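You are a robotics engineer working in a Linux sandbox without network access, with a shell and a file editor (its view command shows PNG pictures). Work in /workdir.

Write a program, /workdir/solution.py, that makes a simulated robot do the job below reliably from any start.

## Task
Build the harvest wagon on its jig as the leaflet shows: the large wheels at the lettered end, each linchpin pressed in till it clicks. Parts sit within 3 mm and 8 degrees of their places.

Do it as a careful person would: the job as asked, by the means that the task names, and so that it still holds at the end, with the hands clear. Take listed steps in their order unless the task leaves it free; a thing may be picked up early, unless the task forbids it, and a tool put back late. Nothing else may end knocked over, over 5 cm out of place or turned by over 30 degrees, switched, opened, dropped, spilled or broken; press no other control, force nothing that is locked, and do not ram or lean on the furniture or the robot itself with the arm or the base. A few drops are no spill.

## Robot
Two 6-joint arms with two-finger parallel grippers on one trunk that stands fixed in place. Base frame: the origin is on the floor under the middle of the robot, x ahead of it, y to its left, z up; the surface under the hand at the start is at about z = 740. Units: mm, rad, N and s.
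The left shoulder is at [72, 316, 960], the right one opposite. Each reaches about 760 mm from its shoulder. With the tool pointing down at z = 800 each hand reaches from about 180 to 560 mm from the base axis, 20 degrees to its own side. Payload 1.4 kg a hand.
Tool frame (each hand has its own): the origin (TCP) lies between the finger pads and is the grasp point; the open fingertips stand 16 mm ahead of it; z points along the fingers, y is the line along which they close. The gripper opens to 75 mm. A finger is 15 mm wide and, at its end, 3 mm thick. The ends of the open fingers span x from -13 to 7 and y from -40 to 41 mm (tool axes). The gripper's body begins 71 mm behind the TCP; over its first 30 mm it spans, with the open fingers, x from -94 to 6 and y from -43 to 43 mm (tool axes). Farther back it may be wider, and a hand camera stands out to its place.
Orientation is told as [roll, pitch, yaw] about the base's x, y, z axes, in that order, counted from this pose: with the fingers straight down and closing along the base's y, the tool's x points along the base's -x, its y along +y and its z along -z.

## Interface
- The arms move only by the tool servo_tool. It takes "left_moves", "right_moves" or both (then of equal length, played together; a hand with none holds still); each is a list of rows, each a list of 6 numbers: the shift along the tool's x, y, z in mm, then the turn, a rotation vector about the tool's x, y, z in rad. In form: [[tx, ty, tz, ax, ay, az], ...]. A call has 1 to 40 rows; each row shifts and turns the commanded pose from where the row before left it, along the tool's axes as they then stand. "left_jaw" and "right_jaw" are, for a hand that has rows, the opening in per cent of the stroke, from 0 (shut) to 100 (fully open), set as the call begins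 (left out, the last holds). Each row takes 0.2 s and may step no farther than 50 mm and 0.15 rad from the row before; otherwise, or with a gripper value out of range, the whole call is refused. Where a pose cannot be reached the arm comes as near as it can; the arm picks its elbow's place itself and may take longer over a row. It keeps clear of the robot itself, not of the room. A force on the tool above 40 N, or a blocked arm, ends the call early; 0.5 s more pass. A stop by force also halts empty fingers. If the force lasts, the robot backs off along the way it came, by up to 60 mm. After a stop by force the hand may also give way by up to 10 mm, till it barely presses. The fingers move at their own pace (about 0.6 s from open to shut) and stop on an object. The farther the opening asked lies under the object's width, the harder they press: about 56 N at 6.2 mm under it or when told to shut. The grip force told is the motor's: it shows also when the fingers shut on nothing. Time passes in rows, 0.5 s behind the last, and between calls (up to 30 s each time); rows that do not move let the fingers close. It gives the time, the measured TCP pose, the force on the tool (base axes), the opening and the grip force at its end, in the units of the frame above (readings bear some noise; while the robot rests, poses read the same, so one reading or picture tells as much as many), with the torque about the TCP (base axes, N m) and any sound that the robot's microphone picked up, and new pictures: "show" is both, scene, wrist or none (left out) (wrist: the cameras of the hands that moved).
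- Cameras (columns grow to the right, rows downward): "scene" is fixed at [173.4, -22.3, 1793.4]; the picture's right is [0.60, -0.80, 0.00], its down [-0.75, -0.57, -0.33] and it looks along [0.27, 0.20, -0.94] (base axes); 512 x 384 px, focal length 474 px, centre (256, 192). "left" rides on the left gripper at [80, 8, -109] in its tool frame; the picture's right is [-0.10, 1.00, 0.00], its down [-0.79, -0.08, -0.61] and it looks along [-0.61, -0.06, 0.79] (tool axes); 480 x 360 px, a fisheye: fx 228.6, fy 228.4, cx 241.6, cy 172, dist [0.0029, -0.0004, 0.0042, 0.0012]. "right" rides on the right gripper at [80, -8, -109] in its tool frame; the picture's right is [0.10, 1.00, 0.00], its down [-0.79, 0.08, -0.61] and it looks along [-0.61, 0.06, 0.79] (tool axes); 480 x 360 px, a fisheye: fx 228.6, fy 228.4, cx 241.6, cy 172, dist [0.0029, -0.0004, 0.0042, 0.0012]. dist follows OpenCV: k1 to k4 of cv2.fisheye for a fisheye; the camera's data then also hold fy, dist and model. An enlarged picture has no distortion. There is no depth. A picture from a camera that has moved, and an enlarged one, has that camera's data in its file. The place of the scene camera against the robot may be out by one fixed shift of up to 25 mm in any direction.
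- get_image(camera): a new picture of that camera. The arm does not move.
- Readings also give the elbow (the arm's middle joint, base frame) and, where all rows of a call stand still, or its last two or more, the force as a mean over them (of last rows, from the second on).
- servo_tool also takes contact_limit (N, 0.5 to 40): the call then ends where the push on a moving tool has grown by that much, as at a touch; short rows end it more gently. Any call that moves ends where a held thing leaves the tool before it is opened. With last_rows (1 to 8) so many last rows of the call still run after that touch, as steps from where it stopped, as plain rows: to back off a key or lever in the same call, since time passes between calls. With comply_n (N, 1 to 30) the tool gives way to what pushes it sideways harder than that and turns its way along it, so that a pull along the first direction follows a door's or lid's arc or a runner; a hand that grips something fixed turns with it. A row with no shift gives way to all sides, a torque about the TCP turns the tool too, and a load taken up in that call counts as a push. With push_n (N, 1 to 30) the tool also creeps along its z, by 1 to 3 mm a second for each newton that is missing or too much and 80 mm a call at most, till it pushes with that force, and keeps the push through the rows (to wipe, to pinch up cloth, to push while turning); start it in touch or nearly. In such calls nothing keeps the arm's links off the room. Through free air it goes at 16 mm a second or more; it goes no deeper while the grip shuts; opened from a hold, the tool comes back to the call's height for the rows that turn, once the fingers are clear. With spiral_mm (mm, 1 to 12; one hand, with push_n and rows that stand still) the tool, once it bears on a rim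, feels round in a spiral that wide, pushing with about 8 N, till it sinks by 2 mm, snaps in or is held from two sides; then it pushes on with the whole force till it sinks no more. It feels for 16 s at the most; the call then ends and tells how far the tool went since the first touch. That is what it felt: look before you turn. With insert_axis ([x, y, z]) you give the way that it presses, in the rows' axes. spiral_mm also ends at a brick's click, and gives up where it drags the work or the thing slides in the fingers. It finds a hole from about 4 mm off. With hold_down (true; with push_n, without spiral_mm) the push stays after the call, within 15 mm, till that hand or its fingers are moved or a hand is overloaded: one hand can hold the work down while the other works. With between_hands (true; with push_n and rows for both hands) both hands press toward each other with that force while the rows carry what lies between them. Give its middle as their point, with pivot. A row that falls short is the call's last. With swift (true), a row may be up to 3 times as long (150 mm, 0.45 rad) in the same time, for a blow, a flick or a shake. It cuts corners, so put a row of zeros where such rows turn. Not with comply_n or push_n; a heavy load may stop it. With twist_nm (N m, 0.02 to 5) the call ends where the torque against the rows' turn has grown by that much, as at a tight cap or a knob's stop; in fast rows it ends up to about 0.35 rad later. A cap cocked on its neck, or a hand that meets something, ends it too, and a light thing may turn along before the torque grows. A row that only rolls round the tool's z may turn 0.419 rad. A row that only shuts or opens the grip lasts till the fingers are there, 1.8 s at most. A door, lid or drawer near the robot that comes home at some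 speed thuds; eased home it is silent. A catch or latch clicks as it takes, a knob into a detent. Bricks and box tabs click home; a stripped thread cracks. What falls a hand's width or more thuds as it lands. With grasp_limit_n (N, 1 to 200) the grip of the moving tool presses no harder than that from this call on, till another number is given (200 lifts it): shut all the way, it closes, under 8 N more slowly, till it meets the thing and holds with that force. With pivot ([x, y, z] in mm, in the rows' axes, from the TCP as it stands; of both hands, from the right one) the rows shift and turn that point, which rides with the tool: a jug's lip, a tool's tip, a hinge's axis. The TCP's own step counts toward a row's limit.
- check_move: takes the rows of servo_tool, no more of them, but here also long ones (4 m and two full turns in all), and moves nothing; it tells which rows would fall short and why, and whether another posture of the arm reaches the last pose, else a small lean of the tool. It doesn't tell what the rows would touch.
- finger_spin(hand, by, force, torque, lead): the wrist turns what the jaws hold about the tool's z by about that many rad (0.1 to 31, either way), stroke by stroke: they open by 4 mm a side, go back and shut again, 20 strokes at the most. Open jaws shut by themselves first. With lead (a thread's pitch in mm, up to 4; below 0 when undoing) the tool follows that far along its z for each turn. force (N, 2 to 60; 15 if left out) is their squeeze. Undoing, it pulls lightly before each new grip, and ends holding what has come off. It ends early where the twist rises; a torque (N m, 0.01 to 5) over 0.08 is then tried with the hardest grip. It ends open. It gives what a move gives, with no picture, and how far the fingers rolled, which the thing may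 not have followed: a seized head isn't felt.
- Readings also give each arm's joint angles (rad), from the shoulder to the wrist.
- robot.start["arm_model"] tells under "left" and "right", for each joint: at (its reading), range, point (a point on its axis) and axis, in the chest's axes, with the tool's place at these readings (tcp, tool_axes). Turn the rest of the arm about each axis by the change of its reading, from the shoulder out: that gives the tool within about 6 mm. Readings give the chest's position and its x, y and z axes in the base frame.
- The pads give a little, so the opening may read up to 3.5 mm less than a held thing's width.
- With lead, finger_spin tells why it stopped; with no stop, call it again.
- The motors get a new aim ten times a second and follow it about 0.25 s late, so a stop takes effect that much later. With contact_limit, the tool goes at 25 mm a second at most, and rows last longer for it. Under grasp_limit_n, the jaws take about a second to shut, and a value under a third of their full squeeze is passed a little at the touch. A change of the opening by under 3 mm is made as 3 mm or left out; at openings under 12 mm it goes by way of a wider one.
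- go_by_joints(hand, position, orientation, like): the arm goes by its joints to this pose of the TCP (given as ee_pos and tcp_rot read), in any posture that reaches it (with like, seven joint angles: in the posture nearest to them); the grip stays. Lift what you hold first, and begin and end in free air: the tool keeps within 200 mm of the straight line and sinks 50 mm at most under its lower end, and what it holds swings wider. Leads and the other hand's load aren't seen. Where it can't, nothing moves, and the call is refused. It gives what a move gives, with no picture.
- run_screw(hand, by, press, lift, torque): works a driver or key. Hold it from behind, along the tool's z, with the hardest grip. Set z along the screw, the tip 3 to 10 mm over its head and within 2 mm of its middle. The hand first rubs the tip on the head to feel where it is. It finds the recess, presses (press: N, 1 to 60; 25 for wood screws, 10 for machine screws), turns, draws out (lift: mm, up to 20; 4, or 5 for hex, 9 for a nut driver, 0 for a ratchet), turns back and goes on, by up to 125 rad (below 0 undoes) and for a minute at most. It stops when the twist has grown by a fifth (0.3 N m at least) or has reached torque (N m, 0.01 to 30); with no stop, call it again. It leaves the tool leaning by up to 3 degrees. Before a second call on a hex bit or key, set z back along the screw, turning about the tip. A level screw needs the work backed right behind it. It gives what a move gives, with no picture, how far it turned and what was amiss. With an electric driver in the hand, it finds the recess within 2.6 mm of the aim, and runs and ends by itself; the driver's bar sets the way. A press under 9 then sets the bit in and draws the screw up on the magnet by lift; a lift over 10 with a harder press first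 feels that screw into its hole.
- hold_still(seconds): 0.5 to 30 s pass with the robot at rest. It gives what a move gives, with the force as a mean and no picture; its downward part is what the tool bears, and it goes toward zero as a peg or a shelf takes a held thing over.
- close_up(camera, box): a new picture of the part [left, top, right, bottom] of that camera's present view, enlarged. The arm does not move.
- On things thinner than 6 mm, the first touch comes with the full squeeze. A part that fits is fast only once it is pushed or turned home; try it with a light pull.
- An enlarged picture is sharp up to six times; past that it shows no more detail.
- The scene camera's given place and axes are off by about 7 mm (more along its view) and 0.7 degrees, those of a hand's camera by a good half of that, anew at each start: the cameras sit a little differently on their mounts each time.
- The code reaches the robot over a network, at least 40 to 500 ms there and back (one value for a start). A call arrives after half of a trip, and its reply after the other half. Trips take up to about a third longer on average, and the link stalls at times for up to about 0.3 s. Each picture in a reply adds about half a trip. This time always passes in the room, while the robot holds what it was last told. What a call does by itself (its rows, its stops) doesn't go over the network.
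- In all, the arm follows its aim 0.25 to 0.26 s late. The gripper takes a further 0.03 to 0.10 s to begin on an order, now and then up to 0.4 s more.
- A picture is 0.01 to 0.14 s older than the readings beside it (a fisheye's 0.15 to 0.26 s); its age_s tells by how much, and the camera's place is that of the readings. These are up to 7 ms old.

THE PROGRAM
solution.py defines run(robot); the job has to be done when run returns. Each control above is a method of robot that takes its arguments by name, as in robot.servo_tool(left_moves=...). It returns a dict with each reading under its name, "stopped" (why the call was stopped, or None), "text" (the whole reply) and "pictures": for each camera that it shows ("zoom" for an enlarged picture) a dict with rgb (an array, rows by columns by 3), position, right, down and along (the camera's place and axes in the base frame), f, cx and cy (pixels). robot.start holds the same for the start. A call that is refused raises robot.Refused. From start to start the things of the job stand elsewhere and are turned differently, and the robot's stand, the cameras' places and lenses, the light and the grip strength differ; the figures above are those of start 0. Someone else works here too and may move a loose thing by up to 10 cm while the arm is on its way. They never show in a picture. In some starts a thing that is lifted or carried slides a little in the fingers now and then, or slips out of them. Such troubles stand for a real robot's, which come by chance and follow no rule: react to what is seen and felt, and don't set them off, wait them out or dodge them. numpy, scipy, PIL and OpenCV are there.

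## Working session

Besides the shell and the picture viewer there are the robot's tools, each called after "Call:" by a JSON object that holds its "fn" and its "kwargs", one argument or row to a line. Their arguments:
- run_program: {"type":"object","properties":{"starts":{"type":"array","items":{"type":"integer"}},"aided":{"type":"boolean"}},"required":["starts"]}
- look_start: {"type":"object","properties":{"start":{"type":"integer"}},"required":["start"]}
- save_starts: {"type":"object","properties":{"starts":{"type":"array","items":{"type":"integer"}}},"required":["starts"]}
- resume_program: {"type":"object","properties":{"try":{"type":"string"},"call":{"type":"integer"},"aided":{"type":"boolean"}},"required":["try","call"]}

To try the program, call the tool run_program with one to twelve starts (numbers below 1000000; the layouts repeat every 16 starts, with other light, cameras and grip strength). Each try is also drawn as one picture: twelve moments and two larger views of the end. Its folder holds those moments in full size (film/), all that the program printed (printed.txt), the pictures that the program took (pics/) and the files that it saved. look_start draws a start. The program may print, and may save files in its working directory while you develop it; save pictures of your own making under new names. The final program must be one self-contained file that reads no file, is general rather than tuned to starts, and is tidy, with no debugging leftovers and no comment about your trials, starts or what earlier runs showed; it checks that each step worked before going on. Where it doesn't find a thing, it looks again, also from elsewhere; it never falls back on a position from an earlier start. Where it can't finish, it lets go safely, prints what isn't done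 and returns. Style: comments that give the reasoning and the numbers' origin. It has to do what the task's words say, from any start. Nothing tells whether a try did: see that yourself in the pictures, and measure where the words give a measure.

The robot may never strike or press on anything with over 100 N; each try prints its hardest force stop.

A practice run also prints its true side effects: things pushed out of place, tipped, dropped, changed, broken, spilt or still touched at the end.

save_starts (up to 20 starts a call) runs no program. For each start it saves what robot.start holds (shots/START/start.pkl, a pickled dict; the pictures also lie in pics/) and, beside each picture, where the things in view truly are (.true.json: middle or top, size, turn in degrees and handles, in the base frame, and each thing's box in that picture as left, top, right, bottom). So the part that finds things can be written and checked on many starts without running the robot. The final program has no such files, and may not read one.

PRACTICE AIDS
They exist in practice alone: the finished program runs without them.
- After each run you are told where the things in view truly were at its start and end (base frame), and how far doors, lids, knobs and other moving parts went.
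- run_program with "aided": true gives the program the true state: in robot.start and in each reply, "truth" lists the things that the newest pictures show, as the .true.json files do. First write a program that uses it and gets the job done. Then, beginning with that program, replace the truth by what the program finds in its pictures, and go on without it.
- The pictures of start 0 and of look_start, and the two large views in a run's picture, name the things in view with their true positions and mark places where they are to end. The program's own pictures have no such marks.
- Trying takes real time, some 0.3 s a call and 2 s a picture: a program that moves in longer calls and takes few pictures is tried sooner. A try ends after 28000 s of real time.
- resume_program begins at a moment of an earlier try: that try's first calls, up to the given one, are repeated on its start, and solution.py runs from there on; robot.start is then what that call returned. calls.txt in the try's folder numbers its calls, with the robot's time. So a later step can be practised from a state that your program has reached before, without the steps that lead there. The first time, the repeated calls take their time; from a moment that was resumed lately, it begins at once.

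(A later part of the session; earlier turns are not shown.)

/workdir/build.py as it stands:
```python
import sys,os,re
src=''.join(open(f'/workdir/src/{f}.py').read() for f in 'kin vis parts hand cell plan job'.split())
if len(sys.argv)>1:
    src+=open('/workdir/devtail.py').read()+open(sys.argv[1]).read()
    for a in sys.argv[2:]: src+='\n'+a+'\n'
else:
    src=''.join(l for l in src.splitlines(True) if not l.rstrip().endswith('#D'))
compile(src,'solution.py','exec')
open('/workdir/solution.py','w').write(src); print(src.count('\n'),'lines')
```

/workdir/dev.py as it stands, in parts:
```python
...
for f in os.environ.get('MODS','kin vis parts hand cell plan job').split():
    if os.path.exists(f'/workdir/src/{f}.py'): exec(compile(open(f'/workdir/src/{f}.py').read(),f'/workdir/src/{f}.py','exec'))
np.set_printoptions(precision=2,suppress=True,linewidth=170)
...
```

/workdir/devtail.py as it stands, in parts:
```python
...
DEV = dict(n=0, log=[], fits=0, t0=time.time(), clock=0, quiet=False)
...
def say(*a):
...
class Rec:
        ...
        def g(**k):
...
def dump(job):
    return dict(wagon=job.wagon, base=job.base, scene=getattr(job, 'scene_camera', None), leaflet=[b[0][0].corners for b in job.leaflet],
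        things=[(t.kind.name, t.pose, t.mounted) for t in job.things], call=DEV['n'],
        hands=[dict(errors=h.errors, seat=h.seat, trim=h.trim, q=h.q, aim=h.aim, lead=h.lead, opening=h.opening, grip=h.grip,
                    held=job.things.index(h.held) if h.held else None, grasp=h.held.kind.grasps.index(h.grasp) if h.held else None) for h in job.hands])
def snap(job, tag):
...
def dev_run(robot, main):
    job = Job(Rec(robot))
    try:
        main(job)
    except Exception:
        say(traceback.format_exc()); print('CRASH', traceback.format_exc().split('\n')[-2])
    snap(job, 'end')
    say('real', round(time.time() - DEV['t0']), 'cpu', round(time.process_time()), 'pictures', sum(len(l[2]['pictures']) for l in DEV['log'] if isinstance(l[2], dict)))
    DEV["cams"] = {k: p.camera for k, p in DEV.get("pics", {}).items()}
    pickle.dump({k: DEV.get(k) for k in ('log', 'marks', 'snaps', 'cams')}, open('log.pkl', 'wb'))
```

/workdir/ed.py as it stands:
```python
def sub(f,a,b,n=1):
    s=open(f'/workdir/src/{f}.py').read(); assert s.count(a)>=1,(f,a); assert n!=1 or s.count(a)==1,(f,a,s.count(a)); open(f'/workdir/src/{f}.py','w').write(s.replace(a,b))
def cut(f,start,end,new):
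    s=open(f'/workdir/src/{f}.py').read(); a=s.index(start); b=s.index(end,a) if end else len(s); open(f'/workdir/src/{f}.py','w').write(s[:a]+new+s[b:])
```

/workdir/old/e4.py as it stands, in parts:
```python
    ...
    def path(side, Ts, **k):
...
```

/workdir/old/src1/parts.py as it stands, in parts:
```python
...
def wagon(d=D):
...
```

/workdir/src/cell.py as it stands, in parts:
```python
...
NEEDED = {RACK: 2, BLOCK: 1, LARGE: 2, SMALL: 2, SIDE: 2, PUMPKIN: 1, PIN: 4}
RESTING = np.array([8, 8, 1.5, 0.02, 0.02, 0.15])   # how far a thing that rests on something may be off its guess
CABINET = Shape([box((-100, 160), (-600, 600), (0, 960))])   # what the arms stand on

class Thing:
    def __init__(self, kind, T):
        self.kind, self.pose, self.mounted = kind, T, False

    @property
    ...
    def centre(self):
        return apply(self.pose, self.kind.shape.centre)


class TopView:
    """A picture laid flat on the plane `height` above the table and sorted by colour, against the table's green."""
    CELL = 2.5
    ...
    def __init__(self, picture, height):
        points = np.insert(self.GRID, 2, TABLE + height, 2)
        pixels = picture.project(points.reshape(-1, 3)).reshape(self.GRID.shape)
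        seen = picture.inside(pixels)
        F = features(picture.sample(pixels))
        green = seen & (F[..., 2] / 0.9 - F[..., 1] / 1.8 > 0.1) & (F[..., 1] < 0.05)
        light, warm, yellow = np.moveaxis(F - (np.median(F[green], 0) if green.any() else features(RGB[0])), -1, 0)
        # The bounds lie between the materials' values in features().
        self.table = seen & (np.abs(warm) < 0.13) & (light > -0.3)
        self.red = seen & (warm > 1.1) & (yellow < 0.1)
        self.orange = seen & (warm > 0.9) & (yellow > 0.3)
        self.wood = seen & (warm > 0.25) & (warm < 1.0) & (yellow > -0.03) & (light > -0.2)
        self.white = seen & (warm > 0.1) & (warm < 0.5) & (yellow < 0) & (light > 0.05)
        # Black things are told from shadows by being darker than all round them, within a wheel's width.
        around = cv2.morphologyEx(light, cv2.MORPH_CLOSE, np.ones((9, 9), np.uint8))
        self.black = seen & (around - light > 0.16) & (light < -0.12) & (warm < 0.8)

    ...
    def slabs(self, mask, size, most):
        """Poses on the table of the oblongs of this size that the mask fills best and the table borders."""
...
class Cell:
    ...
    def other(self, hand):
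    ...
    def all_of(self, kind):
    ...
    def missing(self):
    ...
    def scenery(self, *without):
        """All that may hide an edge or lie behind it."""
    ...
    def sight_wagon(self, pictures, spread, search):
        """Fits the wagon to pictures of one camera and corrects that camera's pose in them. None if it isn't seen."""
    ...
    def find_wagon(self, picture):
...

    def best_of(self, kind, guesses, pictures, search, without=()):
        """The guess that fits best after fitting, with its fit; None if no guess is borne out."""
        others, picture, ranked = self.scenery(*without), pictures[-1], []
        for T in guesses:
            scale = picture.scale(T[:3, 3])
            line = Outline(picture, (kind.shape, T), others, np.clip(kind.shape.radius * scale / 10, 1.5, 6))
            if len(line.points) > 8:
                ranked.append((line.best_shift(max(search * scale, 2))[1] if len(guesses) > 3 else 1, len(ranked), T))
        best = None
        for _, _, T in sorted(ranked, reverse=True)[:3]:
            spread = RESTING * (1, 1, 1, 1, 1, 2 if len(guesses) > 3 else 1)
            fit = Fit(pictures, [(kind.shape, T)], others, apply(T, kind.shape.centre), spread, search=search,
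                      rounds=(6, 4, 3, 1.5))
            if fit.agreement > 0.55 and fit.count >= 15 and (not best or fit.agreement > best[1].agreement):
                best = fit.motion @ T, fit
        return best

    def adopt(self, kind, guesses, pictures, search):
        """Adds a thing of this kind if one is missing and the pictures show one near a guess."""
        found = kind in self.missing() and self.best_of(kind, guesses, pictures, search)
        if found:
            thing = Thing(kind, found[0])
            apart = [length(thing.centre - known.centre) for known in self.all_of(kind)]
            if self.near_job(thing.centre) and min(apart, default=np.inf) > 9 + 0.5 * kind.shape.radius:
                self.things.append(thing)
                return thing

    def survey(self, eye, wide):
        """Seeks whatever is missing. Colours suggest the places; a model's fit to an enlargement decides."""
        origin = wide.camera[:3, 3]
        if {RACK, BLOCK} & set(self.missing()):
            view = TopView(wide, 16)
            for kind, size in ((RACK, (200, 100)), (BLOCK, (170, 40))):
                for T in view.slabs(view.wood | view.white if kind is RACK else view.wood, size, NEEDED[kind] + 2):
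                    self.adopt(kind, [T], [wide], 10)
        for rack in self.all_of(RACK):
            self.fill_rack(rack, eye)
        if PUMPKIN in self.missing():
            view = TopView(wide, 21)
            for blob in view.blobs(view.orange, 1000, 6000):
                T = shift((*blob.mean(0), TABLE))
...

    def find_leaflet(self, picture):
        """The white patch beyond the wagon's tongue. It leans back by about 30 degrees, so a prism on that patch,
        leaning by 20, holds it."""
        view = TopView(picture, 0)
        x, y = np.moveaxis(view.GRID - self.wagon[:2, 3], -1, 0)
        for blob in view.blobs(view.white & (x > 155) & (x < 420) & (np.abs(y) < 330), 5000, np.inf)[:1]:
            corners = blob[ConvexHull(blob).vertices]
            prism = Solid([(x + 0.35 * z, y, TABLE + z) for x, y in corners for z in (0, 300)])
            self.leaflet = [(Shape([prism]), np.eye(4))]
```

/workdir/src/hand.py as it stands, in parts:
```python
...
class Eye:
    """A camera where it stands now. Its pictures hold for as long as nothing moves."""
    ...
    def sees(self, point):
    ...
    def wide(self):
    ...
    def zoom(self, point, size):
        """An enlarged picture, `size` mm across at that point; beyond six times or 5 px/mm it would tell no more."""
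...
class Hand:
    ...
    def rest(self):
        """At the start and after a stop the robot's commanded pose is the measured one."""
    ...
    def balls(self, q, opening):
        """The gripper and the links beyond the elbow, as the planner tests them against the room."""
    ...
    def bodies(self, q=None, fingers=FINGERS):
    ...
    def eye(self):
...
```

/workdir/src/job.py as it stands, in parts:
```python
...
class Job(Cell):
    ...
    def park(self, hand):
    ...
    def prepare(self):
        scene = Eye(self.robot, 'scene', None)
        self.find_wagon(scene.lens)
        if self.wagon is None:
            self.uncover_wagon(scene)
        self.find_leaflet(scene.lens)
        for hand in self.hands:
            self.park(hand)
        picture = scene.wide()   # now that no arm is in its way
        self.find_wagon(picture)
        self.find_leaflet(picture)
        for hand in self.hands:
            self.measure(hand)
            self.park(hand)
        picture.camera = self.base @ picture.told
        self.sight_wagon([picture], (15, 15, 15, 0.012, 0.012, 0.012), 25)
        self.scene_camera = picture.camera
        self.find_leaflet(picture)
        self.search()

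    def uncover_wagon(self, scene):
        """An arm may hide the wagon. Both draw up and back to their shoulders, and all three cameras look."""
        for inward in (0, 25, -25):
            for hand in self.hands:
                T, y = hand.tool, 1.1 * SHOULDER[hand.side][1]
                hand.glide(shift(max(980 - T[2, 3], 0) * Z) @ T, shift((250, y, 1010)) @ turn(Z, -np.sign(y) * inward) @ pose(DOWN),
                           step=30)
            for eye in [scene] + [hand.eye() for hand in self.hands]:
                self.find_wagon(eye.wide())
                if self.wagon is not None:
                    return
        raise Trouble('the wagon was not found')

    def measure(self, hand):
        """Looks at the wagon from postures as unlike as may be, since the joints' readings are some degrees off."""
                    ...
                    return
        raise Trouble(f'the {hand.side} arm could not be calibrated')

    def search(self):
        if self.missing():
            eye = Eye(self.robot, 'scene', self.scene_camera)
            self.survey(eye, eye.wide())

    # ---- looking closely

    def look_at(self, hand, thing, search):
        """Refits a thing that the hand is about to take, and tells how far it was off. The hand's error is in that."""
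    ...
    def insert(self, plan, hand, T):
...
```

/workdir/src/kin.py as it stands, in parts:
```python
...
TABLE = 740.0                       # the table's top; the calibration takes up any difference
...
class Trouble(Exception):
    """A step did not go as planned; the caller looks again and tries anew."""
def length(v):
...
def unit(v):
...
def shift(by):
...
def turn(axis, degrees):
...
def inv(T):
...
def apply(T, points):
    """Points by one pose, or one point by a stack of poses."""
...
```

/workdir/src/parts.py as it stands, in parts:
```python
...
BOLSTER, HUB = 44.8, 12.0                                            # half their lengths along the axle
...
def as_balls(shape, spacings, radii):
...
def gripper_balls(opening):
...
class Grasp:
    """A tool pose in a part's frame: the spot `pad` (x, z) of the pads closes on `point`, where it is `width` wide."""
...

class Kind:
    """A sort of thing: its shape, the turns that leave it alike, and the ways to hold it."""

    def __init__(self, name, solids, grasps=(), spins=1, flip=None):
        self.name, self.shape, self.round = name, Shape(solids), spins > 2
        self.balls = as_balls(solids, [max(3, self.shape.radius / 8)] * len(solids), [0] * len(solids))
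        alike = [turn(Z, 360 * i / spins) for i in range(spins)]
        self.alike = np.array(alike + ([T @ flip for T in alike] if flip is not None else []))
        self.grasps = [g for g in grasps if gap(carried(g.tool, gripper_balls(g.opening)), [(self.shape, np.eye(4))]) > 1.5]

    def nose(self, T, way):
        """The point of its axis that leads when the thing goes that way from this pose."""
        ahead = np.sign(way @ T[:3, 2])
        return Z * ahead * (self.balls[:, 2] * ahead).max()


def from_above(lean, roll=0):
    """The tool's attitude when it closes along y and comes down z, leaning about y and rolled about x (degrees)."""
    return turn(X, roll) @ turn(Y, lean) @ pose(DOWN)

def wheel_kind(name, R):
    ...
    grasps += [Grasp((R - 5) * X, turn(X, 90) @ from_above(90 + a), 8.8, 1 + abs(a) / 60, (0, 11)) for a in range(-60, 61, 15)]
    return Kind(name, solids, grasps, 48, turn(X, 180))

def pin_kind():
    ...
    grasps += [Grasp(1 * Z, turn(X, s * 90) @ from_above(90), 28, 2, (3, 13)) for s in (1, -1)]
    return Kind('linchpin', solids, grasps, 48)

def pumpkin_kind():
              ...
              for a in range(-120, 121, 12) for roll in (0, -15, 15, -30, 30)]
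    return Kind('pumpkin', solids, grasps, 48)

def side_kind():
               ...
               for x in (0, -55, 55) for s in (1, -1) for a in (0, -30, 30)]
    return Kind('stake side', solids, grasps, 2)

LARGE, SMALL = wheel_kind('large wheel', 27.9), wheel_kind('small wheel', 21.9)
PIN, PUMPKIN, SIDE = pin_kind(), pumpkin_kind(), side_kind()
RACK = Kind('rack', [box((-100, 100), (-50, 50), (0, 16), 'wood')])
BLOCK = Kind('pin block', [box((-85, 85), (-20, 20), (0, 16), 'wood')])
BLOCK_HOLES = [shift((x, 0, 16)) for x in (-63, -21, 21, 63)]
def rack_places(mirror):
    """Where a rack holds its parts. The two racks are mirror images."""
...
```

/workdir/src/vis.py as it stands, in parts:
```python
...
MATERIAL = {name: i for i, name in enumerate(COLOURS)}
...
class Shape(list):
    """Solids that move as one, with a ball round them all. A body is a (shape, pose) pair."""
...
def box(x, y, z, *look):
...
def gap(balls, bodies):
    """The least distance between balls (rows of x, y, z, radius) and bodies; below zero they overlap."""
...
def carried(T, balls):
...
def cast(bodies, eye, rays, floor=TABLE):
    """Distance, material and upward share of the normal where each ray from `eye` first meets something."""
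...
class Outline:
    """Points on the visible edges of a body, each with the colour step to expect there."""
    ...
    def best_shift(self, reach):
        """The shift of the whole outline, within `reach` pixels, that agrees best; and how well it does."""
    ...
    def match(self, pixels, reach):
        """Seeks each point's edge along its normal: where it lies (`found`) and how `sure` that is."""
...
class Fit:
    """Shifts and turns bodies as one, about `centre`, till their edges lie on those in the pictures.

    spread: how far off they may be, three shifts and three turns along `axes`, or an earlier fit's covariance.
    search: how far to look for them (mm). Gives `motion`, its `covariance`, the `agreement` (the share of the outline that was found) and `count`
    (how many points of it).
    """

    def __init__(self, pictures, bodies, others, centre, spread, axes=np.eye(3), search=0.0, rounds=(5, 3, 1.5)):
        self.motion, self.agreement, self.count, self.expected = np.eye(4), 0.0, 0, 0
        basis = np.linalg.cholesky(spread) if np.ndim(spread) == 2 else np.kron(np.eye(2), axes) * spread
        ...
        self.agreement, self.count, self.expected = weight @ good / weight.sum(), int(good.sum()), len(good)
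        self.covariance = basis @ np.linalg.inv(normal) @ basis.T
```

```bash
cd /workdir
cat > /tmp/e1.py <<'E'
import sys; sys.path.insert(0,'/workdir')
from ed import *
# ---- vis
cut('vis','    spread: how far off they may be','    def __init__(self, pictures, bodies','''    spread: how far off they may be, three shifts and three turns along `axes`, or an earlier fit's covariance.
    search: how far to look for them (mm).
    Gives `motion` and its `covariance`; of the `expected` outline points, the `count` and the share (`agreement`)
    that were found; and a `score`, which is that share weighted by how well the colours match.
    """

''')
sub('vis',"self.motion, self.agreement, self.count, self.expected = np.eye(4), 0.0, 0, 0","self.motion, self.agreement, self.score, self.count, self.expected = np.eye(4), 0.0, 0.0, 0, 0")
sub('vis',"        self.covariance = basis @ np.linalg.inv(normal)","        self.score = weight @ (good * sure) / weight.sum()\n        self.covariance = basis @ np.linalg.inv(normal)")
# ---- parts
cut('parts','class Kind:','    def nose','''class Kind:
    """A sort of thing: its shape, the turns that leave it alike, the ways to hold it and the ways it can rest."""

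    def __init__(self, name, solids, grasps=(), spins=1, flip=None, tilts=(0,)):
        self.name, self.shape, self.round = name, Shape(solids), spins > 2
        self.balls = as_balls(solids, [max(3, self.shape.radius / 8)] * len(solids), [0] * len(solids))
        alike = [turn(Z, 360 * i / spins) for i in range(spins)]
        self.alike = np.array(alike + ([T @ flip for T in alike] if flip is not None else []))
        itself = [(self.shape, np.eye(4))]
        self.grasps = [g for g in grasps if gap(carried(g.tool, gripper_balls(g.opening)), itself) > 1.5]
        rests = [turn(X, tilt) @ shift(-self.shape.centre) for tilt in tilts]
        self.rests = [shift(-apply(T, self.balls[:, :3])[:, 2].min() * Z) @ T for T in rests]

    def resting_on(self, point, ray):
        """All the poses in which it would rest at the height of `point`, with its middle on the ray through it."""
        return [shift(point + (ray / ray[2] - Z) * apply(T, self.shape.centre)[2]) @ turn(Z, yaw) @ T
                for T in self.rests for yaw in np.arange(0, 360, 350 / self.shape.radius)]

''')
sub('parts',"    return Kind(name, solids, grasps, 48, turn(X, 180))","    # It rests on its tread, on its hub's end, or propped on both.\n    return Kind(name, solids, grasps, 48, turn(X, 180), (90, 0, np.degrees(np.arctan2(HUB - 4.4, R - 9.6))))")
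sub('parts',"Kind('linchpin', solids, grasps, 48)","Kind('linchpin', solids, grasps, 48, tilts=(90,))")
sub('parts',"Kind('pumpkin', solids, grasps, 48)","Kind('pumpkin', solids, grasps, 48, tilts=(0, 90))")
sub('parts',"Kind('stake side', solids, grasps, 2)","Kind('stake side', solids, grasps, 2, tilts=(0, 90))")
sub('parts',"BLOCK = Kind('pin block', [box((-85, 85), (-20, 20), (0, 16), 'wood')])","""BLOCK = Kind('pin block', [box((-85, 85), (-20, 20), (0, 16), 'wood')],
             [Grasp((x, 0, 10), from_above(a), 40, abs(a) / 90 + abs(x) / 50) for x in range(-60, 61, 20) for a in (-30, 0, 30)], 2)""")
# ---- cell
sub('cell',"""    def __init__(self, kind, T):
        self.kind, self.pose, self.mounted = kind, T, False
""","""    def __init__(self, kind, T, score=1.0):
        self.kind, self.pose, self.score, self.mounted = kind, T, score, False
""")
sub('cell',"""        return apply(self.pose, self.kind.shape.centre)
""","""        return apply(self.pose, self.kind.shape.centre)

    def gap_to(self, other):
        return gap(carried(self.pose, self.kind.balls), [other.body])
""")
cut('cell',"        self.table = seen &","        # Black things","""        self.red = seen & (warm > 1.1) & (yellow < 0.1)
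        self.orange = seen & (warm > 0.9) & (yellow > 0.3)
        self.wood = seen & (warm > 0.25) & (warm < 1.0) & (yellow > -0.03) & (light > -0.2)
        self.white = seen & (warm - yellow > 0.15) & (warm < 0.5) & (yellow < 0) & (light > 0.05)
        self.table = seen & (np.abs(warm) < 0.13) & (light > -0.3) & ~self.white
""")
cut('cell',"    def best_of(","    def find_leaflet",'''    def best_of(self, kind, guesses, pictures, search, without=()):
        """The thing at the guess that scores best after fitting; None if no guess is borne out."""
        others, picture, ranked = self.scenery(*without), pictures[-1], []
        for T in guesses:
            scale = picture.scale(T[:3, 3])
            line = Outline(picture, (kind.shape, T), others, np.clip(kind.shape.radius * scale / 10, 1.5, 6))
            if len(line.points) > 8:
                ranked.append((line.best_shift(max(search * scale, 2))[1] if len(guesses) > 1 else 1, len(ranked), T))
        found = []
        for _, _, T in sorted(ranked, reverse=True)[:5]:
            fit = Fit(pictures, [(kind.shape, T)], others, apply(T, kind.shape.centre), RESTING, search=search,
                      rounds=(6, 4, 3, 1.5))
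            DEV.setdefault('cands', []).append((kind.name, fit.motion @ T, picture.call, fit.agreement, fit.score, fit.count, fit.expected))  #D
            if fit.score > SURE and fit.count >= max(15, fit.expected / 2):
                found.append(Thing(kind, fit.motion @ T, fit.score))
        return max(found, key=lambda thing: thing.score, default=None)

    def adopt(self, found):
        """Adds those of the things found that are missing and have room where they seem to be, the surest first."""
        for thing in sorted(filter(None, found), key=lambda thing: -thing.score):
            rivals = [known for known in self.things if (known.kind in HOLDERS) == (thing.kind in HOLDERS)]
            if thing.kind in self.missing() and self.near_job(thing.centre) and all(thing.gap_to(known) > -2 for known in rivals):
                self.things.append(thing)

    def near_job(self, point):
        """The kit is laid out round the wagon; what lies elsewhere belongs to the floor, the robot or other work."""
        x, y, _ = point - self.wagon[:3, 3]
        return -300 < x < 300 and -480 < y < 400

    def survey(self, eye, wide):
        """Seeks whatever is missing. Colours suggest the places; a model's fit to an enlargement decides."""
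        if HOLDERS & set(self.missing()):
            view = TopView(wide, 16)
            for kind, size, mask in ((RACK, (200, 100), view.wood | view.white), (BLOCK, (170, 40), view.wood)):
                if kind in self.missing():
                    self.adopt([self.best_of(kind, [T], [wide], 10) for T in view.slabs(mask, size, NEEDED[kind] + 2)])
        for rack in self.all_of(RACK):
            if {LARGE, SMALL, SIDE} & set(self.missing()) and eye.sees(rack.centre):
                self.adopt(self.contents(rack, eye))
        for kind in (PUMPKIN, SIDE, LARGE, SMALL, PIN):
            if kind in self.missing():
                self.adopt(list(self.strays(kind, eye, wide)))

    def contents(self, rack, eye):
        """The wheels and the stake side in a rack, by the arrangement that explains its picture best."""
        pictures = [eye.zoom(rack.centre + 20 * Z, 270)]
        inside = [thing for thing in self.things if thing is not rack and thing.gap_to(rack) < 1]
        ways = [[self.best_of(kind, [rack.pose @ turn(Z, yaw) @ T], pictures, 3, inside) for kind, T in rack_places(mirror).items()]
                for yaw in (0, 180) for mirror in (1, -1)]
        return max(ways, key=lambda found: sum(thing.score for thing in found if thing))

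    def strays(self, kind, eye, wide):
        """Tries this kind of thing on each patch of its colours that no known thing explains."""
        view, origin, radius = TopView(wide, 10), wide.camera[:3, 3], kind.shape.radius
        mask = {PUMPKIN: view.orange, PIN: view.black, SIDE: view.white}.get(kind, view.black | view.white)
        rays = np.insert(view.GRID[mask], 2, TABLE + 10, 1) - origin
        behind = cast(self.scenery(), origin, rays / np.linalg.norm(rays, axis=1)[:, None])[1]
        mask[mask] = np.isin(behind, [MATERIAL[name] for name in ('table', 'wood', 'red')])
        if kind is not PIN:   # joins up a wheel's spokes or a side's rails
            mask = cv2.morphologyEx(mask.astype(np.uint8), cv2.MORPH_CLOSE, np.ones((7, 7), np.uint8))
        blobs = [blob for blob in view.blobs(mask, radius ** 2 / 5, 8 * radius ** 2) if self.near_job(np.r_[blob.mean(0), 0])]
        for blob in blobs[:12]:
            ray = unit(np.r_[blob.mean(0), TABLE + 10] - origin)
            under = origin + ray * cast(self.bodies(), origin, ray[None])[0][0]
            guesses = kind.resting_on(under, ray)
            if under[2] > TABLE + 1:   # it may also lie on the table, in front of what the ray meets
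                guesses += kind.resting_on(origin + ray * (TABLE - origin[2]) / ray[2], ray)
            if kind is PIN:
                guesses += [T for block in self.all_of(BLOCK) for T in block.pose @ BLOCK_HOLES
                            if length(np.cross(apply(T, 7.5 * Z) - origin, ray)) < 12]
            yield self.best_of(kind, guesses, [eye.zoom(under + 10 * ray / ray[2], 3 * radius + 40)], 4 + radius / 5)

''')
sub('cell',"RESTING = np.array([8, 8, 1.5, 0.02, 0.02, 0.15])   # how far a thing that rests on something may be off its guess\n",
"""HOLDERS = {RACK, BLOCK}
RESTING = np.array([8, 8, 1.5, 0.03, 0.03, 0.2])   # how far a thing that rests on something may be off its guess
SURE = 0.3   # the least score of a thing that is really there
""")
# ---- job
cut('job',"        picture = scene.wide()   # now","    def uncover_wagon","""        picture = scene.wide()   # now that no arm is in its way
        self.find_wagon(picture)
        pictures = [picture, scene.zoom(apply(self.wagon, 50 * Z), 330)]
        # The scene camera may be out by 32 mm and 0.7 degrees.
        if not self.sight_wagon(pictures, (20, 20, 20, 0.012, 0.012, 0.012), 25):
            raise Trouble('the wagon is not seen well enough')
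        self.scene = Eye(self.robot, 'scene', picture.camera)
        self.find_leaflet(picture)
        self.survey(self.scene, picture)
        say('scene missed', [k.name for k in self.missing()])  #D
        for hand in self.hands:
            self.measure(hand)
            self.park(hand)

""")
cut('job',"    def search(self):","    # ---- looking closely","")
E
python3 /tmp/e1.py; sed -i "s/scene=getattr(job, 'scene_camera', None)/scene=job.scene.lens.camera if hasattr(job,'scene') else None/; s/('log', 'marks', 'snaps', 'cams')/('log', 'marks', 'snaps', 'cams', 'cands')/" devtail.py
cat > e_scn.py <<'E'
def main(job):
    job.measure=lambda hand: None
    job.prepare()
    snap(job,'prep')
def run(robot): dev_run(robot,main)
E
python3 build.py e_scn.py; python3 - <<E
import sys; sys.path.insert(0,'/workdir')
from dev import *
for k in (PIN,LARGE,SMALL,PUMPKIN,SIDE): print(k.name,k.shape.radius,[apply(T,k.shape.centre) for T in k.rests],len(k.resting_on(np.zeros(3),-Z)))
print(len(BLOCK.grasps))
E
```

```text
1822 lines
linchpin 14.434523779492972 [array([0.  , 0.  , 5.48])] 15
large wheel 28.20026839404882 [array([ 0.  ,  0.  , 27.86]), array([ 0.,  0., 12.]), array([ 0.  ,  0.  , 14.52])] 90
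small wheel 22.2605458793438 [array([ 0.  ,  0.  , 21.87]), array([ 0.,  0., 12.]), array([ 0.  ,  0.  , 14.92])] 69
pumpkin 30.943335308269535 [array([ 0.,  0., 26.]), array([ 0. ,  0. , 26.1])] 64
stake side 81.38803659015248 [array([ 0. ,  0. , 26.5]), array([0.  , 0.  , 4.35])] 168
15
```

```bash
cd /workdir; cat > e_scn.py <<'E'
def main(job):
    job.measure=lambda hand: None
    try: job.prepare()
    finally:
        snap(job,'prep')
        for j in range(4):
            for i in range(4): job.robot.close_up(camera='scene',box=[128*i,96*j,128*i+128,96*j+96])
def run(robot): dev_run(robot,main)
E
python3 build.py e_scn.py
```

```text
1825 lines
```

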